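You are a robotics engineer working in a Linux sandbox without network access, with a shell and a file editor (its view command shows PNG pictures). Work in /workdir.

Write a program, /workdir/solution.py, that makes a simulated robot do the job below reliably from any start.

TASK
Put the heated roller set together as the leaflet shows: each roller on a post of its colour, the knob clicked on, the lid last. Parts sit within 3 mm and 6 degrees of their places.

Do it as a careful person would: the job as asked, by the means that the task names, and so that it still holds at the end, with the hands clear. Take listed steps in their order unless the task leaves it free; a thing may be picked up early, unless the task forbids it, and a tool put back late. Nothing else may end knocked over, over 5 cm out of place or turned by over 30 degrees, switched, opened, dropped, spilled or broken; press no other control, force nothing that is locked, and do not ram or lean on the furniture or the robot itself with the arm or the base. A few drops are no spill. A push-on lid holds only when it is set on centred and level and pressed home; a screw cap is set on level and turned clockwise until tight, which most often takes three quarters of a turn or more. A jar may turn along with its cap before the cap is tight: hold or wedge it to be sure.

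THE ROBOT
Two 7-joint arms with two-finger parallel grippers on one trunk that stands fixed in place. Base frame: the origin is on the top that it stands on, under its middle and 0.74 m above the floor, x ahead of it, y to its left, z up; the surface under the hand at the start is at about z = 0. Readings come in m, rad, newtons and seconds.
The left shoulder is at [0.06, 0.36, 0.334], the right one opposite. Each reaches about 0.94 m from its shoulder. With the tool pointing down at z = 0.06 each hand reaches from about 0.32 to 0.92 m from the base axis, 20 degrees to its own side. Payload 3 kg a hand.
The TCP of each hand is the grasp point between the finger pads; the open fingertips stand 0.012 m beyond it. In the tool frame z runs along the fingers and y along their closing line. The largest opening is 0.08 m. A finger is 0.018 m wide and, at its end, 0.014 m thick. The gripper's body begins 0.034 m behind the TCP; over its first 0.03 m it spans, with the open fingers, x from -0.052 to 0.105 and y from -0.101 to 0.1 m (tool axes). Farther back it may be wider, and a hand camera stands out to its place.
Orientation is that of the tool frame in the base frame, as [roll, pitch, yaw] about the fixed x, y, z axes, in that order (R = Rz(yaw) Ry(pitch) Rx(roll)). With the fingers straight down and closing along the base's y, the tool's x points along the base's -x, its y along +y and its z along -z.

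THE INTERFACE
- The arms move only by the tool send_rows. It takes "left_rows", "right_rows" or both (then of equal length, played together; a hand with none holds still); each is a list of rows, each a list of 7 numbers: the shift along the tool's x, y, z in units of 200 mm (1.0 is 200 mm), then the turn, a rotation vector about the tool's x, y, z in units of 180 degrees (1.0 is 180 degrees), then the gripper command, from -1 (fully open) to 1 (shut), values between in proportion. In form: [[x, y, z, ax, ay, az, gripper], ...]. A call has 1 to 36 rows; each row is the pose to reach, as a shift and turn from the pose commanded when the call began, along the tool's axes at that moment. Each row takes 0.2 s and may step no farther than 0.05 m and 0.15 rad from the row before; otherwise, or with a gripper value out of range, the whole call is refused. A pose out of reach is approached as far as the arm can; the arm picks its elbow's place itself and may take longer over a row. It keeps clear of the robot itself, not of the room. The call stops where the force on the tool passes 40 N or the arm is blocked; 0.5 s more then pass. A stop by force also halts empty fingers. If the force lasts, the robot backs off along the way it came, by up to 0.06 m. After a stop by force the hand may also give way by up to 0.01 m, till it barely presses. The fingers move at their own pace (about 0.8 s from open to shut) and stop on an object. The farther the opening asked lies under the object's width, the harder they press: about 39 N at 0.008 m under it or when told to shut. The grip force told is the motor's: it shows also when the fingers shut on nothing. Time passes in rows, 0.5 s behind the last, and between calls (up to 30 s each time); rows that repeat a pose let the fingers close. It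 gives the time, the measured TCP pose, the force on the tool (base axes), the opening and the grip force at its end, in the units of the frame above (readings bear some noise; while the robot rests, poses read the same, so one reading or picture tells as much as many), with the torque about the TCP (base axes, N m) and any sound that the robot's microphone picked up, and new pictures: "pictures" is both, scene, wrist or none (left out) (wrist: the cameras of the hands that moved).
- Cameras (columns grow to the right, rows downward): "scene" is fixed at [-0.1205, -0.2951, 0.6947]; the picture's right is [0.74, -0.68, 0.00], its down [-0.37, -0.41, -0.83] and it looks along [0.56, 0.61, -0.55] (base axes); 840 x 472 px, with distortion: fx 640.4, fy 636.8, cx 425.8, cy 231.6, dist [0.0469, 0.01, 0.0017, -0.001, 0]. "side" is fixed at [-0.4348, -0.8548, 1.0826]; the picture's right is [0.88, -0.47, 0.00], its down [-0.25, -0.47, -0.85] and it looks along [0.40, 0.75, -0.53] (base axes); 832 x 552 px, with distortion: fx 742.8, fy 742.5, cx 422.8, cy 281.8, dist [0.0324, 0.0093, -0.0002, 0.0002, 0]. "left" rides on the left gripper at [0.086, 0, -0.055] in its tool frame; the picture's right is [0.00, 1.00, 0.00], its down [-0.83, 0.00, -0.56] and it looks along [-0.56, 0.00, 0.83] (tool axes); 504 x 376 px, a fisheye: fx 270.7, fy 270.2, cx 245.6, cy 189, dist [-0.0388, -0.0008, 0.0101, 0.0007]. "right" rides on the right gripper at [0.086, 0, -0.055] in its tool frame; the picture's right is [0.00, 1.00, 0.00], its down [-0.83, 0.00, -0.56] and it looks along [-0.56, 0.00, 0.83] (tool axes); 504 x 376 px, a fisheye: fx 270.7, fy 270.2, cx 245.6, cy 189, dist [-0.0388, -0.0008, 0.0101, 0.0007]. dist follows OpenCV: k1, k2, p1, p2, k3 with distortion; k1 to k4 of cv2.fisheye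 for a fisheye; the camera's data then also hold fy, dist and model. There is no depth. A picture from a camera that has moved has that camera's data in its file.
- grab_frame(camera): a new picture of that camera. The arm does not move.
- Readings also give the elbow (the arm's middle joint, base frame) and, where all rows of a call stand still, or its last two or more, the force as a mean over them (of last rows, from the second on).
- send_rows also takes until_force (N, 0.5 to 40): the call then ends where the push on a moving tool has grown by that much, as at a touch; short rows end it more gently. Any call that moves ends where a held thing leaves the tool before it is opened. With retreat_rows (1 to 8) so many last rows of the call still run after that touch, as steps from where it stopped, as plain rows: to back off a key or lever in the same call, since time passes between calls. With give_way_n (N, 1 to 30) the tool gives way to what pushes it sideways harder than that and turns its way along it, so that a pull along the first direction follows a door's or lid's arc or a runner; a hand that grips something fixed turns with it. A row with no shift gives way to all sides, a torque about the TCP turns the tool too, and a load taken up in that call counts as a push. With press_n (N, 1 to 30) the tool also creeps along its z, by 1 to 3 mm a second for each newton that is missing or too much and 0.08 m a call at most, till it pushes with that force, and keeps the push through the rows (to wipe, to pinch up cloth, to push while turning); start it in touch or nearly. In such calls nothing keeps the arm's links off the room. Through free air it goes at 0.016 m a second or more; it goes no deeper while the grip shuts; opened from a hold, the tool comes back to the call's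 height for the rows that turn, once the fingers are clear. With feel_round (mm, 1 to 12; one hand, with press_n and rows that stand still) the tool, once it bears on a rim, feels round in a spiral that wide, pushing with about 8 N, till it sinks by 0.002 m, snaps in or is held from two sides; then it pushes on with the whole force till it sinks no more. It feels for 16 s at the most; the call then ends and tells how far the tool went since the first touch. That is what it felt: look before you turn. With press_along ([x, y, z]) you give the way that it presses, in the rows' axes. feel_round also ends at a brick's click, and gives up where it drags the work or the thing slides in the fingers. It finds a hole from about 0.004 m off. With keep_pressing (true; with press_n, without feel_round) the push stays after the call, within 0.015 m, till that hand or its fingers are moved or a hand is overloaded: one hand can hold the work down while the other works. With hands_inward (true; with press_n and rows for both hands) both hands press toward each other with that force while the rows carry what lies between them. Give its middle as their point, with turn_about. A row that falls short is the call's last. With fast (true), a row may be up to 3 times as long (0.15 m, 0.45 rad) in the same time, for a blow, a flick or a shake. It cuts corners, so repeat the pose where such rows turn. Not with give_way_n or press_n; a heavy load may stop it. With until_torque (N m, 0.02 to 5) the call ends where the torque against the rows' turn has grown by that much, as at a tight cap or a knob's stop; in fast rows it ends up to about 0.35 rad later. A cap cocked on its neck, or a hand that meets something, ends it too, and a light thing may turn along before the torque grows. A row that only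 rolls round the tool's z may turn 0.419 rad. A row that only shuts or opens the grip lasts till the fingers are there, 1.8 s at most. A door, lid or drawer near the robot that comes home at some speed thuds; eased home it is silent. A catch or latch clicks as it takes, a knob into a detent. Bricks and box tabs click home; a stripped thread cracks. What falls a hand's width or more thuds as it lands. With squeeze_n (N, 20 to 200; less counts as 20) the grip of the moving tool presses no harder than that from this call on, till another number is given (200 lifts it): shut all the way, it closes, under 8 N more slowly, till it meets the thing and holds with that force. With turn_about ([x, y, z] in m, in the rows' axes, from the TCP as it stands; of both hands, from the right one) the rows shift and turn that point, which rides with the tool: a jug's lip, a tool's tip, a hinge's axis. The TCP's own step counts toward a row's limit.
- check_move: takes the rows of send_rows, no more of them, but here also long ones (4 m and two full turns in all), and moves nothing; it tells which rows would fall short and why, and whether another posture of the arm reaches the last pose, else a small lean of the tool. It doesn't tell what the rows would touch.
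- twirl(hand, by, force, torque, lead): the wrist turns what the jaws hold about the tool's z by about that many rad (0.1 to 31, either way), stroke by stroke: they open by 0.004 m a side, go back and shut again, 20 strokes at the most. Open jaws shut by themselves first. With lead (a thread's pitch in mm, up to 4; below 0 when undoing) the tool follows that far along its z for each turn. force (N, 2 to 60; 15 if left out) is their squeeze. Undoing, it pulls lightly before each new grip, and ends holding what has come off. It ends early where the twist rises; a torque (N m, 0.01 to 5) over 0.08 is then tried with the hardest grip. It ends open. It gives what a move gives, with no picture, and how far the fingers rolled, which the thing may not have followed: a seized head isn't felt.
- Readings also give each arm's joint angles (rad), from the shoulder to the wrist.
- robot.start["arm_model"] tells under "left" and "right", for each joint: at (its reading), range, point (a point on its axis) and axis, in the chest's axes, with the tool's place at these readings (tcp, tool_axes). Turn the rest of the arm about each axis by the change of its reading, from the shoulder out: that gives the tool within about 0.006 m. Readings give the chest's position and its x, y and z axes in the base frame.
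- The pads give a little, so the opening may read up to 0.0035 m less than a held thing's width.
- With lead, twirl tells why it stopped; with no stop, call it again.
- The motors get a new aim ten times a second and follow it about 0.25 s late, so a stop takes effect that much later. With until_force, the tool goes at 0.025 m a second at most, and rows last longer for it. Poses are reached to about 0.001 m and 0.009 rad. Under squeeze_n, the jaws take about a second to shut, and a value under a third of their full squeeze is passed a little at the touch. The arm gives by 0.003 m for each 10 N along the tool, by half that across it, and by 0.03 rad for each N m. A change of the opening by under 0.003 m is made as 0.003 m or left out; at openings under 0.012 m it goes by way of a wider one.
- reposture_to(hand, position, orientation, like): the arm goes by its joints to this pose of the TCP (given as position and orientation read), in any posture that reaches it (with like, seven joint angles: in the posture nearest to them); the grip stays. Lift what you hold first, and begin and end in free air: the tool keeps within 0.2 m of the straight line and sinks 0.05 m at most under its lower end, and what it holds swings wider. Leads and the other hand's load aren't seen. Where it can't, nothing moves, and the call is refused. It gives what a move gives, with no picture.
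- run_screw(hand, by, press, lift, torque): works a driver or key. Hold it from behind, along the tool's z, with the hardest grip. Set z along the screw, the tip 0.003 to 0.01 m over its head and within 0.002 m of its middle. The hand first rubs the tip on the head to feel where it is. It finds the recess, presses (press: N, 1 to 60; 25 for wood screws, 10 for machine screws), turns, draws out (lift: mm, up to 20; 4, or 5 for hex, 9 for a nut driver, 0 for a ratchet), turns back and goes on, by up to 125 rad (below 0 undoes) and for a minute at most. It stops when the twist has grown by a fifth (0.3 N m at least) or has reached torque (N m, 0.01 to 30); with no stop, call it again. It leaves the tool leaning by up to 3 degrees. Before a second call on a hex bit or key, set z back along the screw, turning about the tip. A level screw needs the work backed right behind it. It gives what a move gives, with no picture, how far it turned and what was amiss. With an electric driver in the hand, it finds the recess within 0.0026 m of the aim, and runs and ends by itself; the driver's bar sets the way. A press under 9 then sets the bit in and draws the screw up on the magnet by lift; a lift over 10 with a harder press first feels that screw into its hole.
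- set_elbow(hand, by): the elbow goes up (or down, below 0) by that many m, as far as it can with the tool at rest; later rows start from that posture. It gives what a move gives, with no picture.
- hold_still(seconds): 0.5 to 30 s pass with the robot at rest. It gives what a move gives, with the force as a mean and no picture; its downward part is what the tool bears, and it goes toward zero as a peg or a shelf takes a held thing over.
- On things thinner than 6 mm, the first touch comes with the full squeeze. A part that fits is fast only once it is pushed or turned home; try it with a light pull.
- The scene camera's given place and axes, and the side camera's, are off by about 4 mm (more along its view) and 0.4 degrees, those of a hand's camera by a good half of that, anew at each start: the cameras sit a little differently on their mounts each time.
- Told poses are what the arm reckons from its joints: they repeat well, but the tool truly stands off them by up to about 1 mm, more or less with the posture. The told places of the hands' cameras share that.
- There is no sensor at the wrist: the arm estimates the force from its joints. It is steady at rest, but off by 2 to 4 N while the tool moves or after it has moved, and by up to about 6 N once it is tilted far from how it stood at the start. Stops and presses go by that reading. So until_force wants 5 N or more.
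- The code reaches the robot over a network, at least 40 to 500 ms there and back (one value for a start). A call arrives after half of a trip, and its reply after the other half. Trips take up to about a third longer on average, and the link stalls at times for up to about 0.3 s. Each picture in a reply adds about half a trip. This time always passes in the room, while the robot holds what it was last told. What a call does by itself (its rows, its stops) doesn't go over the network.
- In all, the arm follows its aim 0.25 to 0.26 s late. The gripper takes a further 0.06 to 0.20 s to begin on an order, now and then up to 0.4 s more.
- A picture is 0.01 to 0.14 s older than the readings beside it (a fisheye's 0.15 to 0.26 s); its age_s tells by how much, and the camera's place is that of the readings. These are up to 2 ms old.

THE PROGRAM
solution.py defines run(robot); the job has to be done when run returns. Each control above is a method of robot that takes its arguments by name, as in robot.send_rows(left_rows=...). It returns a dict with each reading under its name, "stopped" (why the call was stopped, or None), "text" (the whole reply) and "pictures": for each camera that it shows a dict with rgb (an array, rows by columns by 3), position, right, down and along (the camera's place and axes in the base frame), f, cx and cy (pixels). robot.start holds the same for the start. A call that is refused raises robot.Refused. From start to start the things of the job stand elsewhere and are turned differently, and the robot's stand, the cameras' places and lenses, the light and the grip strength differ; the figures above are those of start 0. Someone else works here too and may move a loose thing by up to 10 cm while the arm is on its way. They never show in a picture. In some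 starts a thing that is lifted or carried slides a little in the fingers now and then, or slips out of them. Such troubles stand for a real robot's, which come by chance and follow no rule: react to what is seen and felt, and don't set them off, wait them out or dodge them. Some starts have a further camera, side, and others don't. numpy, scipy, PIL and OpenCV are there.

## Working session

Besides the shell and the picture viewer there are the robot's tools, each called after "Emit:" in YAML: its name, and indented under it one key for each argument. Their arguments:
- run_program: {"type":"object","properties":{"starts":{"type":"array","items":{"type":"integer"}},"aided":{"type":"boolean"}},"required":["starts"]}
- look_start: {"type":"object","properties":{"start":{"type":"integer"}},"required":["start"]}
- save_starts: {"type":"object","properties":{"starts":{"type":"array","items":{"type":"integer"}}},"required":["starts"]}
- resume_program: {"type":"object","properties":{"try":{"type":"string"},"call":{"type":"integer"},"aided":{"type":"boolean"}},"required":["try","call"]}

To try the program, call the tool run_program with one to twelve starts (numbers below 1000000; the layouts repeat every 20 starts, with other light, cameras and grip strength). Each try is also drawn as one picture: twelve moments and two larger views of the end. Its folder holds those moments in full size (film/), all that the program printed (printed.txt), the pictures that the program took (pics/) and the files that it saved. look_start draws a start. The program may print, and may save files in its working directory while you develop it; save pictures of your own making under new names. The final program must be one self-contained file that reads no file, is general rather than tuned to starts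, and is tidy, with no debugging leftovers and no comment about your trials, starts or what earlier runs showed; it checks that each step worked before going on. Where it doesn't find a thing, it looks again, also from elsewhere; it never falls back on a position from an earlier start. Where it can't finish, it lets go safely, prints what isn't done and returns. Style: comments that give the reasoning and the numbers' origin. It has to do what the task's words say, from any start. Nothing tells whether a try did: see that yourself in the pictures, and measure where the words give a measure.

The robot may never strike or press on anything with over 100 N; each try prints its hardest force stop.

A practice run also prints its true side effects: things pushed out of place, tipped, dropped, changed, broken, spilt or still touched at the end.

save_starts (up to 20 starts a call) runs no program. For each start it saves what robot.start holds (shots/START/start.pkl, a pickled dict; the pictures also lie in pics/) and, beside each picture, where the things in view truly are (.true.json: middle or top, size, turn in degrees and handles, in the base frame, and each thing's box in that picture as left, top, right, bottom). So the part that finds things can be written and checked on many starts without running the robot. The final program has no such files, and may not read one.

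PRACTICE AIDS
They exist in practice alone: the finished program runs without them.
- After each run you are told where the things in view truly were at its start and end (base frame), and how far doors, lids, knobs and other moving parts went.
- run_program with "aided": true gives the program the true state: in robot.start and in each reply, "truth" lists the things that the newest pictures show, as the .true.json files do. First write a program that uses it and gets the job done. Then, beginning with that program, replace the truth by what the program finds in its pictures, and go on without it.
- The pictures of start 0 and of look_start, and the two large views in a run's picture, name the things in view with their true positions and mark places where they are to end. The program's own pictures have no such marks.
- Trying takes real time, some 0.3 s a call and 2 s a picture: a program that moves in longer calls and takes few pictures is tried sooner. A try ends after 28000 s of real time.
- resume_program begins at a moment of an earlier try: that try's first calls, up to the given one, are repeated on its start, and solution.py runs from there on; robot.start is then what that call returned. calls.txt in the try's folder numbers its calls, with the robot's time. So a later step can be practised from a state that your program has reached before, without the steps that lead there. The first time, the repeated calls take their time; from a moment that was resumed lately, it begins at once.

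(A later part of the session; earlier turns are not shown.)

```bash
cd /workdir; awk 'length>120{print FILENAME": "FNR}' src/*.py; cat build.sh; wc -l src/*.py; cat src/a_geometry.py src/b_model.py
```

```text
#!/bin/sh
cd /workdir
if [ "$1" = dev ]; then cat src/*.py dev/hooks.py > solution.py; else cat src/*.py > solution.py; fi
python3 -m py_compile solution.py && rm -rf __pycache__ && wc -l solution.py
  132 src/a_geometry.py
  161 src/b_model.py
  269 src/c_vision.py
  255 src/d_plan.py
   96 src/e_arm.py
  554 src/f_job.py
 1467 total
"""Put the heated roller set together: rollers, clips, knob, tin and lid, in the leaflet's order.

The left hand does the work and its camera does the seeing. Every thing is a few convex
solids whose outline is fitted to the pictures. For each part the program picks a grip that
is free and in reach at both ends, or else sets the part down in the open to take it anew.
It looks before each grip, over each seat and after letting go, and feels each part home.
Whatever doesn't go as expected leads to a new look over the table and a new plan.
"""
import itertools
from operator import itemgetter

import cv2
import numpy as np
from scipy.spatial import ConvexHull
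from scipy.spatial.transform import Rotation

MM = 1e-3
DEG = np.pi / 180
UP = np.array([0.0, 0.0, 1.0])
first = itemgetter(0)


class Trouble(Exception):
    """A step didn't work out."""


# ------------------------------------------------------------------ poses and solids

def pose(position=(0, 0, 0), axes=np.eye(3)):
    T = np.eye(4)
    T[:3, :3], T[:3, 3] = axes, position
    return T


def turn(x=0.0, y=0.0, z=0.0):
    """The matrix of a rotation vector."""
    return cv2.Rodrigues(np.array([x, y, z], float))[0]


def twist(v):
    """The pose of a shift v[:3] with a rotation vector v[3:]."""
    return pose(v[:3], turn(*v[3:]))


def twist_of(T):
    return np.r_[T[:3, 3], Rotation.from_matrix(T[:3, :3]).as_rotvec()]


def inverse(T):
    return pose(-T[:3, :3].T @ T[:3, 3], T[:3, :3].T)


def moved(T, points):
    return points @ T[:3, :3].T + T[:3, 3]


def shifted(T, x=0.0, y=0.0, z=0.0):
    return pose(T[:3, 3] + (x, y, z), T[:3, :3])


def length(v):
    return np.linalg.norm(v, axis=-1)


def unit(v):
    return v / np.maximum(length(v), 1e-12)[..., None]


def spread(shifts_mm, turns_deg):
    """How far a pose may be off along and about its three axes."""
    return np.r_[np.multiply(shifts_mm, MM), np.multiply(turns_deg, DEG)]


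class Solid:
    """A convex piece given by its corners in mm. If it has a look, its outline is
    followed in the pictures."""

    def __init__(self, corners, look=None):
        hull = ConvexHull(np.array(corners, float) * MM)
        self.corners, self.look = hull.points[hull.vertices], look
        self.planes = np.unique(hull.equations.round(6), axis=0)
        self.centre = (hull.min_bound + hull.max_bound) / 2
        self.radius = length(self.corners - self.centre).max()

    def heights(self, T, points):
        """How far points lie outside each face, with the solid's frame at T."""
        return moved(inverse(T), points) @ self.planes[:, :3].T + self.planes[:, 3]

    def entry(self, T, eye, points, margin):
        """Where the rays from eye (0) through points (1) enter it; inf if they miss."""
        start = self.heights(T, eye) - margin
        fall = start - (self.heights(T, points) - margin)
        with np.errstate(divide="ignore", invalid="ignore"):
            cut = start / fall
        enter = np.where(fall >= 0, cut, 0).max(-1)
        leave = np.where(fall < 0, cut, np.inf).min(-1)
        return np.where(enter < leave, enter, np.inf)


def box(x, y, z):
    return list(itertools.product(x, y, z))


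def rounded(x, y, z, radius):
    """Corners of a box with rounded edges."""
    ways = unit(np.array([way for way in box(*[(-1, 0, 1)] * 3) if any(way)]))
    inner = box(*[(low + radius, high - radius) for low, high in (x, y, z)])
    return [corner + radius * way for corner in inner for way in ways]


def lathe(*rings, x=0.0, y=0.0):
    """Corners of a round piece with an upright axis, from (radius, z) pairs."""
    angles = np.arange(32) * np.pi / 16
    return [(x + r * np.cos(a), y + r * np.sin(a), z) for r, z in rings for a in angles]


def prism(half_length, profile, side=1):
    """Corners of a (y, z) profile drawn out along x."""
    return [(x, side * y, z) for x in (-half_length, half_length) for y, z in profile]


def walls(x, y, thickness, height):
    """Four walls round the rectangle x by y."""
    outer_x, outer_y = [(low - thickness, high + thickness) for low, high in (x, y)]
    return ([Solid(box((x[k], outer_x[k]), outer_y, (0, height))) for k in (0, 1)]
            + [Solid(box(outer_x, (y[k], outer_y[k]), (0, height))) for k in (0, 1)])


def skin(low, high, step):
    """Points all over the faces of a box."""
    points = np.array(box(*[np.linspace(a, b, int((b - a) / step) + 2) for a, b in zip(low, high)]))
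    return points[np.any((points == low) | (points == high), axis=1)]


# ------------------------------------------------------------------ the hand

SHOULDER = np.array([0.06, 0.36, 0.334])
DOWN = np.diag([-1.0, 1.0, -1.0])    # fingers down, the camera on the robot's side

# Boxes round the hand in mm, tool axes: palm, body, cable box, camera with bracket, last two links.
# They lie within the given spans of the gripper and are measured in the fixed cameras' pictures.
HAND = [((-22, -102, -55), (22, 102, -34)), ((-32, -102, -110), (32, 102, -55)),
        ((-53, -17, -84), (-30, 17, -49)), ((32, -15, -85), (108, 15, -52)),
        ((-44, -44, -150), (44, 44, -110)), ((-55, -55, -250), (55, 55, -150))]
# A finger's (y from the pad, z) profile in mm: the given tip, and the wider shank behind it.
FINGER = [[(0, 12), (14, 12), (14, -9), (0, -9)], [(0, -9), (14, -8), (25, -24), (25, -45), (0, -45)]]


def hand_axes(yaw, lean):
    """Fingers down, turned by yaw, and leaning away from the camera's side."""
    return turn(z=yaw) @ DOWN @ turn(y=lean)


def finger_solids(width):
    return [Solid(prism(9, np.add(profile, (width / 2 / MM, 0)), side))
            for profile in FINGER for side in (-1, 1)]


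def hand_points(width):
    """Points on the hand, close enough that no post or rail passes between them.
    The body is only known roughly, so it gets 3 mm more."""
    tip = skin((-9, 0, -8), (9, 14, 12), 7)
    shank = np.array([(x, y, z) for x in (-9, 0, 9) for y, z in ((19, -16), (25, -24), (25, -34), (5, -20))])
    finger = np.vstack([tip, shank]) + (0, width / 2 / MM, 0)
    body = [skin(np.subtract(low, 3), np.add(high, 3), 14 if high[2] > -53 else 25) for low, high in HAND]
    return np.vstack([finger, finger * (1, -1, 1), *body]) * MM


# ------------------------------------------------------------------ the set
# Sizes are in mm, from outlines fitted to close views and from the gripper's openings.

class Kind:
    """A sort of thing. A part's frame lies in the middle of its underside, z up.

    holds: how it can be gripped, best first: (turn of the closing line from y in degrees,
        width, largest lean from its z in degrees, points (across, up) to close on).
    falls: rotation vectors, in degrees, into the other poses in which it comes to rest.
    order: how many turns about z leave it the same. flips: it is the same upside down.
    shown: the share of its outline that usually shows as edges (less for gloss and pale on pale).
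    """

    def __init__(self, name, solids, holds=(), falls=(), order=1, flips=False, shown=0.95):
        self.name, self.solids, self.round, self.shown = name, solids, order > 2, shown
        self.corners = np.vstack([solid.corners for solid in solids])
        low, high = self.corners.min(0), self.corners.max(0)
        self.centre = (low + high) / 2
        self.twins = [pose(axes=turn(z=2 * np.pi * k / order)) for k in range(order)]
        if flips:
            self.twins += [pose((0, 0, low[2] + high[2]), turn(x=np.pi)) @ twin for twin in self.twins]
        self.rests = [np.eye(4)] + [self.resting(turn(*np.multiply(fall, DEG))) for fall in falls]
        # The grips of a round part are listed from one side only, so it is laid down both ways.
        self.stops = self.rests + [rest @ pose(axes=turn(z=np.pi)) for rest in self.rests
                                   if self.round and not self.looks_round(rest)]
        if holds:
            self.points = skin(low, high, 10 * MM)
            self.grips, self.widths, self.costs = map(np.array, zip(*self.list_grips(holds)))

    def resting(self, axes):
        x, y, _ = axes @ self.centre
        return pose((-x, -y, -(self.corners @ axes[2]).min()), axes)

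    def looks_round(self, rest):
        """Whether it is the same from all sides in that pose."""
        return self.round and abs(rest[2, 2]) > 0.95

    def list_grips(self, holds):
        """The tool's pose in the part's frame, the width and the cost of every grip."""
        sides = (0,) if self.round else (0, 180)
        for rank, (heading, width, most, points) in enumerate(holds):
            for (k, (across, up)), side, lean, (back, extra) in itertools.product(
                    enumerate(points), sides, range(-most, most + 1, 5), ((4, 0), (8, 0.5), (0, 0.7))):
                axes = hand_axes((heading + side) * DEG, lean * DEG)
                grip = pose((turn(z=heading * DEG) @ (across, 0, up) - back * axes[:, 2]) * MM, axes)
                if moved(inverse(grip), self.corners)[:, 2].min() > -28 * MM:    # the palm is at -34
                    yield grip, width * MM, 3 * rank + k + extra


def roller(colour, flange, bore):
    """A ribbed core between two flanges; its ends show the dark bore. Held near the top,
    it leaves room for the fingers between its neighbours."""
    rings = [(flange - 0.7, 0, 62.2, colour), (flange, 0, 3.3, colour), (flange, 58.9, 62.2, colour),
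             (bore, -0.2, 0, "dark"), (bore, 62.2, 62.4, "dark")]
    solids = [Solid(lathe((r, low), (r, high)), look) for r, low, high, look in rings]
    holds = [(0, 2 * flange, 90, [(0, 53), (0, 44), (0, 35)])]
    return Kind(colour + " roller", solids, holds, falls=[(0, 90, 0)], order=24, flips=True)


CLAW = [(4.7, 0), (7.7, 0), (12.3, 8.6), (12.5, 16.6), (11.6, 24), (5.5, 32), (3.8, 32), (3.6, 4)]
HINGE = [(0, 27), (4, 27), (4, 31), (0, 31)]
WING = [(2.5, 30), (4, 30), (9.5, 37.5), (9.5, 47), (7, 47)]

PURPLE, TEAL, ORANGE = roller("purple", 17.7, 9.8), roller("teal", 14.7, 8.3), roller("orange", 12, 6.8)
CLIP = Kind("clip",
            [Solid(prism(half, profile, side), "brown")
             for half, profile in ((13, CLAW), (13, HINGE), (7.8, WING)) for side in (-1, 1)],
            [(0, 19, 115, [(0, 42), (0, 45)]),
             (90, 26, 180, [(0, 22), (7, 20), (-7, 20), (5, 29), (-5, 29), (7, 10), (-7, 10)])],
            falls=[(0, 90, 0), (97, 0, 0), (180, 0, 0)], order=2, shown=0.85)
KNOB = Kind("knob",
            [Solid(lathe((13, 0), (13, 14.2), (11, 16)), "grey"), Solid(lathe((8, 16), (8, 16.2)), "light")],
            [(0, 26, 180, [(0, 13), (0, 9), (7, 9), (-7, 9)])], falls=[(0, 90, 0), (180, 0, 0)], order=24)
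TIN = Kind("tin",    # its label is on top and reads from -x
           [Solid(rounded((-11.8, 11.8), (-26, 26), (0, 26.2), 1.7), "pink")],
           [(0, 52, 180, [(0, 21), (7, 18), (-7, 18), (7, 9), (-7, 9), (0, 5)]),
            (90, 23.6, 120, [(0, 19), (18, 15), (-18, 15)])],
           falls=[(90, 0, 0), (0, 90, 0), (0, -90, 0)])
LID = Kind("lid",    # it is clear, so only its handle is followed
           [Solid(box((-121, 121), (-65, 65), (0, 72))),
            Solid(rounded((-35, 35), (-8, 8), (72.3, 92.3), 3), "white")],
           [(0, 16, 15, [(0, 85)])], order=2, shown=0.75)

# The base's frame lies in the middle of its deck, x pointing away from the control panel.
# Each post stands in a ring of its roller's colour and width.
BASE_HEIGHT = 40 * MM
POST_LINES = [(PURPLE, 65, 18, 8.5), (TEAL, 22, 15, 7), (ORANGE, -16, 12, 5.5)]    # x, radii of ring and post
POST_ROWS = (93, 46, -1, -48)
RAIL_Y, BAYS = -95.3, (69.5, 39.5, 9.5, -20.5)
BASE = Kind("base", [
    Solid(box((-99, 99), (-128, 128), (-40, 0))),
    *[Solid(lathe((ring, -0.1), (ring, 0), x=x, y=y), kind.solids[0].look)
      for kind, x, ring, _ in POST_LINES for y in POST_ROWS],
    *[Solid(lathe((post, 0), (post, 45), (post / 2, 50), x=x, y=y))
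      for _, x, _, post in POST_LINES for y in POST_ROWS],
    Solid(box((-36, 85), (RAIL_Y - 3, RAIL_Y + 3), (0, 18))),
    Solid(box((-36, 85), (RAIL_Y - 3, RAIL_Y + 3), (19, 19.5)), "light"),    # the rail's top
    Solid(lathe((3.5, 0), (3, 2), x=-72), "red"),                            # lamp
    Solid(lathe((3, 0), (3, 8), x=-72, y=80)),                               # the knob's spindle
    *walls((-43.7, 91), (-122, 121), 3, 8),                                  # the lid's rim
    *walls((-85.5, -58.5), (-97.8, -42.8), 3, 8)])                           # the tin's pocket
# Things to keep clear of: the leaflet leaning back by 30 degrees behind the base (base's frame),
# and the tab that each clip is laid out on (clip's frame).
LEAFLET = Kind("leaflet", [Solid([(x, y, z) for y in (-260, 240) for x, z in ((128, -52), (313, -52), (313, 268))])])
TAB = Kind("tab", [Solid(box((-12, 12), (-2, 2), (0, 10)))])

# Where the parts go in the base's frame, in the leaflet's order. The far bays are filled first
# so that the camera sees the rail ahead of each clip.
SEATS = [(kind, pose((x * MM, y * MM, 0), turn(z=yaw * DEG))) for kind, x, y, yaw in [
    *[(kind, x, y, 0) for kind, x, _, _ in POST_LINES for y in POST_ROWS],
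    *[(CLIP, x, RAIL_Y, 0) for x in BAYS],
    (KNOB, -72, 80, 0), (TIN, -72, -70.3, 0), (LID, 23.8, 0, 90)]]


class Thing:
    def __init__(self, kind, T):
        self.kind, self.T = kind, T

    @property
    def pieces(self):
        return [(solid, self.T) for solid in self.kind.solids]

    @property
    def centre(self):
        return moved(self.T, self.kind.centre)
```

```bash
cd /workdir; cat src/c_vision.py
```

```text
# ------------------------------------------------------------------ seeing

def ramp(value, start, end):
    return np.clip((value - start) / (end - start), 0, 1)


# Each look turns a pixel into a number that drops by about 1 at the thing's outline.
# L is log brightness, a = log(red/green), b = log(blue/green), so shade and exposure
# leave a and b alone. The ramps lie between the measured colours of the thing and of
# what surrounds it. Brown, grey and white are too near their surroundings for that and
# go by contrast alone.
LOOKS = {
    "purple": lambda L, a, b: ramp(a + b, .2, .6) * ramp(b, .1, .35),
    "teal": lambda L, a, b: ramp(a, -.12, -.5),
    "orange": lambda L, a, b: ramp(a, .2, .42) * ramp(a - b, .5, .9),
    "pink": lambda L, a, b: ramp(a + b, -.05, .2) * ramp(b, .35, .2) * ramp(a, .55, .4),
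    "red": lambda L, a, b: ramp(a, .2, .7),
    "brown": lambda L, a, b: 2.5 * np.clip(np.minimum(a, -b), -.05, .4) - .7 * L,
    "grey": lambda L, a, b: -2 * np.clip(a - b, .05, .5) - .9 * L,
    "white": lambda L, a, b: -4 * np.clip(a - b, .05, .6) + 1.8 * L,
    "light": lambda L, a, b: 1.8 * L,
    "dark": lambda L, a, b: -1.8 * L,
    "tint": lambda L, a, b: a - b,
    "yellow": lambda L, a, b: ramp(cv2.blur(-b - 2 * abs(a - .18), (5, 5)), .52, .6),
    "any": lambda L, a, b: np.dstack([1.5 * L, 1.5 * a, 1.2 * b]),
}
GLOSSY = ("brown",)    # these mirror what is round them, so any change of colour may be their edge
FOREIGN = "yellow"     # no part is of this colour, while the folds of a cloth fit almost any outline
PANEL_COLOUR = np.array([1.04, 1, 0.9])    # the control panel's off-white, for which the ramps hold


class View:
    """A picture of the hand's fisheye, with the hand as it stood."""

    def __init__(self, picture, tool, width, mount, gains):
        self.T = tool @ mount
        self.focal = np.array([picture["f"], picture["fy"]])
        self.middle = np.array([picture["cx"], picture["cy"]])
        self.dist = picture["dist"]
        self.tool = tool
        self.fingers = [(solid, tool) for solid in finger_solids(width)]
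        self.rgb = cv2.GaussianBlur(np.float32(picture["rgb"]), (0, 0), 0.6)
        self.balance(gains)

    def balance(self, gains):
        self.rgb, self.maps = np.float32(self.rgb * gains), {}

    @property
    def eye(self):
        return self.T[:3, 3]

    def map(self, look):
        if look not in self.maps:
            r, g, b = np.log(self.rgb + 6).transpose(2, 0, 1)    # 6 tames the grain in the dark
            self.maps[look] = LOOKS[look]((r + g + b) / 3, r - g, b - g)
        return self.maps[look]

    def project(self, points):
        q = moved(inverse(self.T), points)
        angle = np.arctan2(length(q[..., :2]), q[..., 2])
        radius = angle * np.polyval([*self.dist[::-1], 1], angle ** 2)
        return unit(q[..., :2]) * radius[..., None] * self.focal + self.middle

    def shows(self, points):
        """Inside the picture, the lens's circle (56 deg) and the gripper's edge (66 deg)."""
        rays, pixels = unit(points - self.eye), self.project(points)
        inside = (pixels > 5) & (pixels < np.array(self.rgb.shape[1::-1]) - 6)
        return (inside.all(-1) & (rays @ self.T[:3, 2] > np.cos(56 * DEG))
                & (rays @ self.tool[:3, 2] > np.cos(66 * DEG)))

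    def hidden(self, points, pieces, look, margin):
        """Points that lie behind one of the pieces, or before one of the given look."""
        hidden = np.zeros(len(points), bool)
        if not pieces or not len(points):
            return hidden
        rays = unit(points - self.eye)
        centres = np.array([moved(T, solid.centre) for solid, T in pieces]) - self.eye
        radii = np.array([solid.radius for solid, _ in pieces]) + 2 * MM
        near = (centres @ rays.T).max(1) ** 2 > length(centres) ** 2 - radii ** 2
        for solid, T in itertools.compress(pieces, near):
            behind = (1 - solid.entry(T, self.eye, points, margin)) * length(points - self.eye)
            hidden |= behind > (-np.inf if solid.look == look else 3 * MM)
        return hidden

    def sample(self, look, points, pieces):
        """The look's values at a grid of points, and where no fingers, pieces or foreign things cover them."""
        free = np.uint8(self.map(FOREIGN) < 0.5)
        for solid, T in self.fingers + pieces:
            outline = self.project(self.outline(solid, T)[0])
            if len(outline):
                cv2.fillPoly(free, [np.int32(outline.round())], 0)
        pixels = np.float32(self.project(points))
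        free = cv2.remap(cv2.erode(free, np.ones((5, 5))), pixels, None, cv2.INTER_NEAREST)
        return cv2.remap(self.map(look), pixels, None, cv2.INTER_LINEAR), free * self.shows(points)

    def outline(self, solid, T):
        """Points about 3 pixels apart along a solid's outline, and the outward normals."""
        corners = moved(T, solid.corners)
        q = moved(inverse(self.T), corners)
        if q[:, 2].min() < 0.01:
            return np.zeros((0, 3)), np.zeros((0, 3))
        order = cv2.convexHull(np.float32(q[:, :2] / q[:, 2:]), returnPoints=False).ravel()
        loop = corners[np.r_[order, order[0]]]
        run = np.r_[0, np.cumsum(length(np.diff(unit(loop - self.eye), axis=0)))]
        at = np.linspace(0, run[-1], int(run[-1] * self.focal[0] / 3) + 4, endpoint=False)
        points = np.stack([np.interp(at, run, loop[:, k]) for k in range(3)], 1)
        sides = np.diff(loop, axis=0)[np.searchsorted(run, at, "right") - 1]
        return points, unit(np.cross(sides, points - self.eye))

    def edges(self, thing, others, reach):
        """Look for the thing's edges within reach pixels of its visible outline.
        Gives the outline's points, the pixels that a metre's shift of each is worth,
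        and how many pixels farther out the edge lies (nan where there is none)."""
        pieces = self.fingers + [piece for other in others for piece in other.pieces]
        found = [np.zeros((0, 7))]
        for solid, T in thing.pieces:
            if not solid.look:
                continue
            points, normals = self.outline(solid, T)
            keep = self.shows(points)
            own = [piece for piece in thing.pieces if piece[0] is not solid]
            keep[keep] = ~self.hidden(points[keep], own, solid.look, 0.1 * MM)
            keep[keep] = ~self.hidden(points[keep], pieces, solid.look, 1 * MM)
            if keep.any():
                points, normals = points[keep], normals[keep]
                pixel = (length(points - self.eye) / self.focal[0])[:, None]
                offsets = self.search(points, normals * pixel, solid.look, reach)
                found.append(np.c_[points, normals / pixel, offsets])
        found = np.vstack(found)
        return found[:, :3], found[:, 3:6], found[:, 6]

    def search(self, points, steps, look, reach):
        offsets = np.arange(-reach - 3, reach + 3.1, 0.5)
        start = self.project(points)
        grid = np.float32(start[:, None] + offsets[:, None] * (self.project(points + steps) - start)[:, None])
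        values = cv2.remap(self.map("any" if look in GLOSSY else look), grid, None, cv2.INTER_LINEAR,
                           borderMode=cv2.BORDER_REPLICATE)
        k = np.arange(6, len(offsets) - 6)
        drop = sum(values[:, k - j] - values[:, k + j] for j in (2, 3, 4)) / 3
        if look in GLOSSY:
            drop = np.minimum(length(drop), 0.6 + 0.2 * length(drop))
        best = np.argmax(drop * np.exp(-(offsets[k] / (1.5 * reach)) ** 2), 1)
        rows = np.arange(len(points))
        # Blur mixes the plain colours linearly, so the edge is where the mix is half and half.
        colours = cv2.remap(self.rgb, grid, None, cv2.INTER_LINEAR)[rows[:, None], k[best, None] + np.arange(-5, 6)]
        outer = colours[:, -2:].mean(1, keepdims=True)
        span = colours[:, :2].mean(1, keepdims=True) - outer
        share = np.clip(((colours - outer) * span).sum(-1) / ((span ** 2).sum(-1) + 1e-6), -0.1, 1.1)
        foreign = cv2.remap(self.map(FOREIGN), grid, None, cv2.INTER_NEAREST)[rows, k[best] - 5] > 0.5
        return np.where((drop[rows, best] > 0.25) & ~foreign, offsets[k[best]] - 2.75 + share.sum(1) / 2, np.nan)


def lever(T, points, gains):
    """Pixels gained per twist of the frame T."""
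    return np.c_[gains @ T[:3, :3], np.cross(points - T[:3, 3], gains) @ T[:3, :3]]


def fit(thing, views, others, frame, doubt, reaches=(7, 4, 3, 2), mount=None):
    """Move the thing until its outline lies on the edges in the views. It is expected
    within doubt (3 shifts, 3 turns) of where it is, in the given frame. With mount, the
    doubt about the camera's place on the hand, that place is fitted along.
    Gives the share of the outline that lies on edges, and its length in points."""
    start, cameras = inverse(frame) @ thing.T, [view.T for view in views]
    weight = np.diag(np.r_[doubt, np.full(6, 1e-9) if mount is None else mount] ** -2.0)
    state = np.zeros(12)
    for reach in reaches:
        rows, offsets = [], []
        for view in views:
            points, gains, found = view.edges(thing, others, reach)
            rows.append(np.c_[lever(frame @ twist(state[:6]), points, gains), -lever(view.T, points, gains)])
            offsets.append(found)
        rows, offsets = np.vstack(rows), np.concatenate(offsets)
        seen, good = len(offsets), np.isfinite(offsets)
        rows, offsets, step = rows[good], offsets[good], np.zeros(12)
        for _ in range(5):
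            # Stray edges fade out (Cauchy); neighbours err alike, so each counts as 1.5 pixels off.
            trust = rows.T / (1 + ((offsets - rows @ step) / (0.35 * reach)) ** 2) / 1.5 ** 2
            step = np.linalg.solve(trust @ rows + weight, trust @ offsets - weight @ state)
        state += step
        thing.T = frame @ twist(state[:6]) @ start
        for view, camera in zip(views, cameras):
            view.T = camera @ twist(state[6:])
    return np.sum(np.abs(offsets - rows @ step) < 1.3) / max(seen, 1), seen


def colour_gains(base, views):
    """What takes the colour cast of camera and light out of the pictures."""
    panel = moved(base.T, np.array(box(range(-90, -60, 5), range(15, 50, 5), [0])) * MM)    # between lamp and knob
    pixels = [view.rgb[tuple(np.int32(view.project(panel[view.shows(panel)])).T[::-1])] for view in views]
    gains = PANEL_COLOUR / (np.vstack(pixels) + 1)
    return np.median(gains / gains[:, 1:2], axis=0)


def read_label(tin, views):
    """But for the word on its top and the seam 6.8 mm under it, the tin is the same in eight poses.
    Turn it into the one that the views bear out, and tell whether that is a new one. A mark counts
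    for a pose where it shows, against it where it should show and doesn't, and not at all if hidden."""
    ink = cv2.putText(np.zeros((60, 200), np.uint8), "PINS", (10, 45), cv2.FONT_HERSHEY_SIMPLEX, 1.5, 255, 6)
    left, top, wide, high = cv2.boundingRect(ink)
    word = cv2.resize(np.float32(ink[top:top + high, left:left + wide]), (60, 19), interpolation=cv2.INTER_AREA)
    word = cv2.GaussianBlur(np.pad(word, 3), (0, 0), 1.5)    # 29.5 by 9.4 mm, two pixels to the mm

    def shots(T, normal, x, y, z, least):
        """A patch of a face as the views show it, if they do so with that many pixels to the mm."""
        points = moved(T, np.dstack(np.broadcast_arrays(x, y, z)) * MM)
        for view in views:
            ray = view.eye - points.mean((0, 1))
            values, free = view.sample("dark", points, [])
            if free.all() and unit(ray) @ T[:3, :3] @ normal * view.focal[0] * MM / length(ray) > least:
                yield values

    def evidence(T):
        across, along = np.mgrid[8:-8:33j, 18.5:-18.5:75j]
        marks = [cv2.matchTemplate(values, word, cv2.TM_CCOEFF_NORMED).max() - 0.4
                 for values in shots(T, UP, across, along, 26.2, 0.4)]
        for side in (-1, 1):
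            for values in shots(T, (side, 0, 0), 11.8 * side, along, 19.4 + across / 2, 1.0):
                darkness = values.mean(1)
                ridge = darkness[7:-7] - np.maximum(darkness[:-14], darkness[14:])
                marks.append(0.3 * ramp(ridge.max(), 0.01, 0.07) - 0.15)
        return sum(marks)

    middle = pose(TIN.centre)
    poses = [tin.T @ middle @ pose(axes=turn(y=roll * DEG) @ turn(z=yaw * DEG)) @ inverse(middle)
             for roll in (0, 90, -90, 180) for yaw in (0, 180)]
    scores = np.array([evidence(T) for T in poses])
    if scores.max() < scores[0] + 0.1:
        return False
    lowest = [moved(T, TIN.corners)[:, 2].min() for T in poses]    # its faces differ in width
    tin.T = shifted(poses[scores.argmax()], z=lowest[0] - lowest[scores.argmax()])
    return True


CELL = 3 * MM    # of the map on which things are sought; it covers what the left arm reaches ahead
CELLS = np.dstack(np.meshgrid(np.arange(0.08, 0.75, CELL), np.arange(-0.2, 1.0, CELL), indexing="ij"))


def likely_places(kind, rest, views, floor, known, count):
    """Where the thing may lie in that rest pose on the floor (heights over CELLS). The views are
    laid over each other at its height, where it stands out as a patch of its own shape."""
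    pieces = [(solid, T, moved(T, solid.corners)[:, 2].max()) for thing in known for solid, T in thing.pieces]
    size = int(length(moved(rest, kind.corners)[:, :2]).max() / CELL) + 5
    yaws = np.linspace(0, 2 * np.pi, 1 if kind.looks_round(rest) else 2 * size, endpoint=False)
    scores = np.zeros((len(yaws), *floor.shape), np.float32)
    for look in {solid.look for solid in kind.solids} - {None, "dark"}:    # a bore is no patch
        shapes = [moved(rest, solid.corners) for solid in kind.solids if solid.look == look]
        points = np.dstack([CELLS, floor + np.vstack(shapes)[:, 2].mean()])
        # Known things count as not seen if they look the same or stand higher.
        covers = [(solid, T) for solid, T, top in pieces
                  if solid.look == look or solid.look and top > points[..., 2].min()]
        total, weight = np.zeros((2, *floor.shape), np.float32)
        for view in views:
            values, free = view.sample(look, points, covers)
            around = [cv2.blur(np.float32(layer), (41, 41)) for layer in (values * free, free)]
            total += free * (values - around[0] / (around[1] + 1e-6))    # exposures differ
            weight += free
        for score, yaw in zip(scores, yaws):
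            patch = np.zeros((2 * size + 1,) * 2, np.float32)
            for shape in shapes:
                outline = np.int32(((shape @ turn(z=yaw).T)[:, 1::-1] / CELL + size).round())
                cv2.fillConvexPoly(patch, cv2.convexHull(outline), 1)
            ring = cv2.dilate(patch, np.ones((7, 7))) - patch
            score += cv2.filter2D(total / (weight + 0.5), -1, patch / patch.sum() - ring / ring.sum())
    best = scores.max(0)
    peaks = np.argwhere((best == cv2.dilate(best, np.ones((9, 9)))) & (best > 0.1))
    peaks = sorted(map(tuple, peaks), key=lambda cell: -best[cell])[:count]
    return [pose((*CELLS[cell], floor[cell]), turn(z=yaws[scores[:, cell[0], cell[1]].argmax()])) for cell in peaks]
```

```bash
cd /workdir; cat src/d_plan.py src/e_arm.py
```

```text
# ------------------------------------------------------------------ planning

APPROACH_GAP = 10 * MM    # the fingers come down this much wider than the part
RELEASE_GAP = 5 * MM      # and leave it with this much, to stay off its neighbours
CRUISE = 0.18             # at this height of the tool a held part clears the set
STOP_COST = 6             # setting a part down to take it anew is as bad as a very awkward grip


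class Relief:
    """The height of some solids as a map. The hand goes straight down and up, so the way to
    a pose is free if the hand stands above the map there."""

    CORNER, SHAPE, STEP = np.array([-0.15, -0.35]), (700, 1000), 1.5 * MM

    def __init__(self, pieces):
        heights, sky = np.zeros(self.SHAPE, np.float32), np.array([0.4, 0.4, 1000])
        for solid, T in pieces:
            cells = np.array(self.cells(moved(T, solid.corners)))
            window = tuple(slice(low, high + 1) for low, high in zip(cells.min(1), cells.max(1)))
            xy = np.dstack(np.mgrid[window]) * self.STEP + self.CORNER
            tops = (1 - solid.entry(T, sky, np.dstack([xy, 0 * xy[..., 0]]), 0)) * sky[2]
            heights[window] = np.maximum(heights[window], tops)
        self.widened = {0: heights}

    def cells(self, points):
        cells = np.clip((points[..., :2] - self.CORNER) / self.STEP + 0.5, 0, np.subtract(self.SHAPE, 1))
        return cells[..., 0].astype(int), cells[..., 1].astype(int)

    def heights(self, points, margin=0):
        """The greatest height within margin of each point."""
        if margin not in self.widened:
            disc = cv2.getStructuringElement(cv2.MORPH_ELLIPSE, (2 * round(margin / self.STEP) + 1,) * 2)
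            self.widened[margin] = cv2.dilate(self.widened[0], disc)
        return self.widened[margin][self.cells(points)]

    def room(self, poses, points, margin):
        """How far a body made of these points could sink from each of the poses."""
        rooms = [np.zeros(0)]
        for k in range(0, len(poses), 300):
            some = np.array(poses[k:k + 300])
            places = points @ some[:, :3, :3].transpose(0, 2, 1) + some[:, None, :3, 3]
            rooms.append((places[..., 2] - self.heights(places, margin)).min(1))
        return np.concatenate(rooms)


def lifted(tools, level):
    """The same poses, raised to that height where they are under it."""
    tools = np.array(tools)
    tools[..., 2, 3] = np.maximum(tools[..., 2, 3], level)
    return tools


def wrist_of(tools):
    """The wrist lies 0.207 m behind the TCP and 0.088 m aside, toward the shoulder (arm model)."""
    along = tools[..., :3, 2]
    point = tools[..., :3, 3] - 0.207 * along
    toward = SHOULDER - point
    return point + 0.088 * unit(toward - along * (toward * along).sum(-1, keepdims=True))


def slack(tools):
    """How far the wrist is from where the elbow is folded shut or stretched (elbow's range)."""
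    distance = length(wrist_of(tools) - SHOULDER)
    return np.minimum(distance - 0.222, 0.68 - distance)


def bend(tools):
    """How the wrist is bent in the arm's upright plane, and how far the hand leans out of that plane.
    The elbow is 0.327 m from the shoulder and 0.393 m from the wrist, 12 degrees off the forearm's axis."""
    out, along = wrist_of(tools) - SHOULDER, tools[..., :3, 2]
    distance, ahead = length(out), unit(out * (1, 1, 0))
    corner = np.arccos(np.clip((distance ** 2 + 0.393 ** 2 - 0.327 ** 2) / (2 * 0.393 * distance), -1, 1))
    forearm = np.arcsin(out[..., 2] / distance) - corner - 12 * DEG
    return forearm - np.arctan2(along[..., 2], (along * ahead).sum(-1)), np.arcsin(np.cross(ahead, along)[..., 2])


def bearings(tools, flipped=False):
    """The direction from the shoulder, and the hand's turn from it as the last joint makes it.
    That joint's range is centred on -45 degrees, or half a turn on with the wrist flipped."""
    out = tools[..., :3, 3] - SHOULDER
    azimuth = np.arctan2(out[..., 1], out[..., 0])
    yaw = np.arctan2(-tools[..., 0, 1], tools[..., 1, 1])
    least = (-45 if flipped else -225) * DEG
    return azimuth, (yaw - azimuth - least) % (360 * DEG) + least


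def line(start, end, step):
    """Poses from start to end, at most step or 0.12 rad apart (a row may turn 0.15 rad)."""
    way = twist_of(inverse(start) @ end)
    count = int(max(length(way[:3]) / step, length(way[3:]) / 0.12)) + 1
    return [start @ twist(way * k / count) for k in range(1, count + 1)]


def arc(start, end, flipped):
    """Tool poses from start to end round the shoulder, bulging out where the arm would fold up."""
    def polar(T):
        azimuth, spin = bearings(T, flipped)
        lean = twist_of(pose(axes=hand_axes(azimuth + spin, 0).T @ T[:3, :3]))[3:]
        return np.r_[azimuth, spin, length((T[:3, 3] - SHOULDER)[:2]), T[2, 3], lean]

    a, b = polar(start), polar(end)
    change = np.abs((b - a) * (1, 0.5, 3, 0, 1, 1, 1)).max()
    poses = []
    for share in np.linspace(0, 1, min(int(change / 0.1) + 2, 13))[1:-1]:
        azimuth, spin, radius, z, *lean = a + share * (b - a)
        out = np.array([np.cos(azimuth), np.sin(azimuth), 0])
        T = pose(SHOULDER * (1, 1, 0) + radius * out + z * UP, hand_axes(azimuth + spin, 0) @ turn(*lean))
        while not flipped and slack(T) < 0.04 * np.sin(np.pi * share) * min(change, 1) and radius < 0.5:
            T, radius = shifted(T, *(3 * MM * out)), radius + 3 * MM
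        poses.append(T)
    return [start, *poses, end]


def flight(start, end, flipped, relief, width, load=None):
    """From over start to over end, as low as clears everything, with room for a load (points in the
    tool's frame) that has slid. The empty hand also stays over a roller that someone puts on the deck."""
    points, lowest = (hand_points(width), 0.115) if load is None else (np.vstack([hand_points(width), load]), 0)
    level = 0
    for _ in range(3):    # the arc changes with its height
        poses = arc(*lifted([start, end], level), flipped)
        dense = np.array(poses[:1] + [T for a, b in zip(poses, poses[1:]) for T in line(a, b, 10 * MM)])
        heights = dense[:, 2, 3] - relief.room(dense, points, 12 * MM) + 14 * MM
        level = max(level, heights.max(), lowest - (dense[:, 2, :3] @ points.T).min())
    return list(lifted(poses, level))


def crowding(tools, opening, relief):
    """The fee for how little room the hand has aside and below at these poses; inf if it doesn't fit."""
    fees, hand = np.zeros(len(tools)), hand_points(opening)
    for aside, below, fee in ((1.5, 1.5, np.inf), (3, 1.5, 6), (4.5, 3, 2), (9, 4, 1)):
        todo = np.flatnonzero(np.isfinite(fees))
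        fees[todo[relief.room(tools[todo], hand, aside * MM) < below * MM]] += fee
    return fees


def mistrust(tools, barred):
    """The fee for poses within 25 mm and 15 degrees of ones that didn't work out."""
    return sum(15 * (np.abs((tools - T) * (1, 1, 1, 10)).max((1, 2)) < 0.25) for T in barred)


def grip_costs(kind, places, relief, barred, seats=False):
    """For each place of a part and each grip, how awkward the hand stands; inf if it can't."""
    tools = np.array(places)[:, None] @ kind.grips
    lean, spin = np.arccos(np.clip(-tools[..., 2, 2], -1, 1)), bearings(tools)[1]
    costs = (lean / (25 * DEG)) ** 2 + ((spin + 15 * DEG) / (100 * DEG)) ** 2
    # The fingers pass the part only if they are level. The last joint turns from -209 to 119 degrees.
    fine = (lean < 68 * DEG) & (np.abs(tools[..., 2, 1]) < 0.3) & (np.abs(spin + 45 * DEG) < 150 * DEG)
    tools, costs = tools[fine], costs[fine]
    reach = np.min([slack(lifted(tools, level)) for level in np.linspace(0, CRUISE, 7)], axis=0)
    # By twisting, the arm gets a little nearer than that, which is a last resort.
    costs += 2 * ramp(reach, 0.025, 0) + 5 * (reach < 0) + 10 * ramp(reach, 0, -0.03)
    costs[(reach < -0.03) | (wrist_of(tools)[:, 2] < 0.17)] = np.inf    # the forearm stays over the set
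    # The wrist bends back by 33 degrees at most. Low over the table, a lean to the side winds it up.
    back, aside = bend(tools)
    costs += 8 * ramp(back, -27 * DEG, -40 * DEG) + (0 if seats else np.abs(aside) / (15 * DEG))
    costs += mistrust(tools, barred)
    widths = np.broadcast_to(kind.widths, fine.shape)[fine]
    for width in np.unique(widths):
        todo = (widths == width) & np.isfinite(costs)
        costs[todo] += crowding(tools[todo], width + (RELEASE_GAP if seats else APPROACH_GAP), relief)
    table = np.full(fine.shape, np.inf)
    table[fine] = costs
    return table


class Move:
    """Take a part by a grip (the tool's pose in its frame) and bring it to a place."""

    def __init__(self, part, grip, width, place, cost=0, final=False, rough=False):
        self.part, self.grip, self.width, self.place = part, grip, width, place
        self.cost, self.final, self.rough = cost, final, rough
        self.ends = [part.T @ grip, place @ grip]


def take_costs(part, relief, barred):
    """The turns that leave a part the same, and for each the cost of every grip where it lies."""
    kind = part.kind
    twins = kind.twins if kind.round else kind.twins[:1]    # the other grips are listed from both sides
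    return twins, grip_costs(kind, [part.T @ twin for twin in twins], relief, barred) + kind.costs


def cheapest(moves):
    return min(filter(None, moves), key=lambda move: move.cost, default=None)


def plan(part, seat, relief, spots, barred):
    """The best first move toward the seat. Without spots it is straight there, by a grip that suits
    both ends. With them it is to a spot, in a pose from which the part can go on (set upright, say);
    with no seat, any pose will do."""
    kind, (twins, here) = part.kind, take_costs(part, relief, barred)
    if np.isinf(here).all():
        return None

    def best(places, costs):
        totals = here.min(0) + costs
        place, grip = np.unravel_index(totals.argmin(), totals.shape)
        if np.isfinite(totals[place, grip]):
            twin = twins[here[:, grip].argmin()]
            return Move(part, twin @ kind.grips[grip], kind.widths[grip], places[place] @ inverse(twin),
                        totals[place, grip], final=not spots)

    seats = [] if seat is None else [seat @ twin for twin in kind.twins]
    finish = grip_costs(kind, seats, relief, barred, seats=True) if seats else np.zeros((1, 1))
    if not spots:
        return best(seats, finish) if seats else None
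    for rests in (kind.stops[:1], kind.stops):
        places = np.array([pose(spot, turn(z=bearings(pose(spot))[0] + yaw * DEG)) @ rest
                           for spot in spots for yaw in range(0, 360, 45) for rest in rests])
        table = grip_costs(kind, places, relief, barred) + 3 * length(places[:, None, :3, 3] - part.centre)
        table[relief.room(places, kind.points, 12 * MM) < -5 * MM] = np.inf    # the box round a part overstates it
        onward = finish
        for _ in range(3):    # one that is upside down is laid flat, turned round and then set upright
            onward = table + (table + kind.costs + onward.min(0)).min(1, keepdims=True) + STOP_COST
            move = best(places, onward)
            if move:
                return move


def pinched(part, tools):
    """How wide the part is between the pads, for tools that have the same closing line."""
    pads = np.array([moved(T, np.array(box((-6, 0, 6), [0], (-5, 2, 9))) * MM) for T in tools])
    eyes = [part.centre + far * tools[0, :3, 1] for far in (-1000, 1000)]
    entries = [np.min([solid.entry(T, eye, pads, 0) for solid, T in part.pieces], axis=(0, 2)) for eye in eyes]
    return 1000 * (2 - sum(entries))


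def rough_grips(part, relief, barred):
    """Grips and their widths on the top of a part from any side, however it lies, best first.
    The fingers turn it square as they shut, so they only serve to get it into the open."""
    corners = moved(part.T, part.kind.corners) - part.centre
    top = Relief(part.pieces).heights(part.centre, 6 * MM)
    point = np.r_[part.centre[:2], max(top - 4 * MM, part.centre[2] + corners[:, 2].min() + 17 * MM)]
    shifts = np.array(box((0, 6, -6), [0], (0, 5))) * MM
    grips = []
    for yaw, lean in itertools.product(range(0, 360, 15), range(-30, 51, 5)):
        axes = hand_axes(yaw * DEG, lean * DEG)
        tools = np.array([pose(point + turn(z=yaw * DEG) @ shift, axes) for shift in shifts])
        width = 2 * np.abs(corners @ axes[:, 1]).max()
        share = pinched(part, tools) / width    # pads that only catch a corner squeeze the part out
        costs = np.where(share > 0.7, width / 0.01 - 10 * share + abs(lean) / 20 + length(shifts) / (4 * MM), np.inf)
        costs += mistrust(tools, barred) + crowding(tools, width + APPROACH_GAP, relief)
        if np.isfinite(costs).any() and width + APPROACH_GAP < 0.08:
            grips.append((costs.min(), inverse(part.T) @ tools[costs.argmin()], width))
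    return [(grip, width) for _, grip, width in sorted(grips, key=first)]


def rough_moves(part, grip, width, relief, spot):
    """Moves by that grip to the spot, with any turn, and with the part as it lay or a little tipped."""
    for tip, yaw in itertools.product((0, 10, -10), range(0, 360, 30)):
        axes = turn(z=yaw * DEG) @ (part.T @ grip)[:3, :3] @ turn(y=tip * DEG) @ grip[:3, :3].T
        move = Move(part, grip, width, pose(spot) @ part.kind.resting(axes), rough=True)
        if relief.room(move.ends[1:], hand_points(width + APPROACH_GAP), 9 * MM)[0] > -3 * MM:
            yield move


# ------------------------------------------------------------------ moving

class Arm:
    """Rows count from the commanded pose. They are worked out from the measured one, so a
    second, short move to the same pose takes out the servo's error."""

    def __init__(self, robot, side):
        self.robot, self.side = robot, side
        self.opening = 0.08
        self.holding = None    # the width of what is in the fingers
        self.clicked = False   # something was heard to snap home
        self.flipped = False   # the wrist is turned over
        self.read(robot.start)

    def read(self, reply):
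        self.reply = reply
        axes = Rotation.from_euler("xyz", reply[self.side + "_orientation"]).as_matrix()
        self.tool = pose(reply[self.side + "_position"], axes)
        self.width = reply[self.side + "_width"]
        sounds = reply["text"].partition("heard")[2]
        self.clicked |= "snap" in sounds or "click" in sounds

    def rows(self, poses):
        ways = [twist_of(inverse(self.tool) @ T) for T in poses]
        grip = float(np.clip(1 - self.opening / 0.04, -1, 1))
        return {self.side + "_rows": [[*(way[:3] / 0.2).tolist(), *(way[3:] / np.pi).tolist(), grip] for way in ways]}

    def send(self, poses, **options):
        """Play some poses. Tells whether a touch ended them."""
        self.read(self.robot.send_rows(**self.rows(poses), **options))
        stopped = self.reply["stopped"]
        if self.holding and ("left the tool" in (stopped or "") or self.width < self.holding - 5 * MM):
            self.holding = None
            raise Trouble("the part slipped out of the fingers")
        if stopped and "until_force" not in options:
            raise Trouble(stopped)
        miss = twist_of(inverse(self.tool) @ poses[-1])
        if not stopped and (length(miss[:3]) > 10 * MM or length(miss[3:]) > 5 * DEG):
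            raise Trouble("the arm fell short")
        return bool(stopped)

    def follow(self, poses, step=30 * MM, **options):
        """Pass through the poses, in calls that stay under half a turn."""
        for _ in range(20):
            steps = [(k, T) for k, ends in enumerate(zip([self.tool] + poses, poses)) for T in line(*ends, step)]
            most = 36 if options else 24
            touched = self.send([T for _, T in steps[:most]], **options)
            if touched or len(steps) <= most:
                return touched
            poses = poses[steps[most][0]:]
        raise Trouble("the arm doesn't arrive")

    def go(self, target, step=20 * MM):
        self.follow([target], step)

    def travel(self, poses):
        """Rise to the first pose in a call of its own, since the arm cuts corners, and follow the others."""
        if poses[0][2, 3] > self.tool[2, 3] + 3 * MM:
            self.go(poses[0])
        self.follow(poses[1:])

    def feel(self, target, force, step):
        """Go until something pushes back. Short steps make a soft touch."""
        return self.follow([target], step, until_force=force)

    def grip(self, opening):
        self.opening, self.holding = opening, None
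        self.send([self.tool])

    def picture(self):
        """The fisheye's picture is up to 0.26 s old, so rest before it is taken."""
        self.send([self.tool], pictures="wrist")
        return self.reply["pictures"][self.side]

    def reaches(self, poses):
        try:
            return "every row is in reach" in self.robot.check_move(**self.rows(poses))["text"]
        except self.robot.Refused:    # too many turns
            return False

    @property
    def twisted(self):
        """The arm picks its elbow as it goes; the two roll joints can wind up toward their limits."""
        joints = self.reply[self.side + "_joint angles"]
        return max(abs(joints[2]), abs(joints[4])) > 0.9

    def reposture(self, target, flipped):
        """Go to the target with both roll joints straight, or with the forearm rolled nearly half a turn."""
        like = [0.2, 0, 2.3, 2.7, -0.4, 0] if flipped else [-0.5, 0, 2.75, 0, 0.85, 0]
        self.read(self.robot.reposture_to(
            hand=self.side, position=target[:3, 3].tolist(),
            orientation=Rotation.from_matrix(target[:3, :3]).as_euler("xyz").tolist(),
            like=[-float(bearings(target)[0]), *like]))
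        self.flipped = flipped
```

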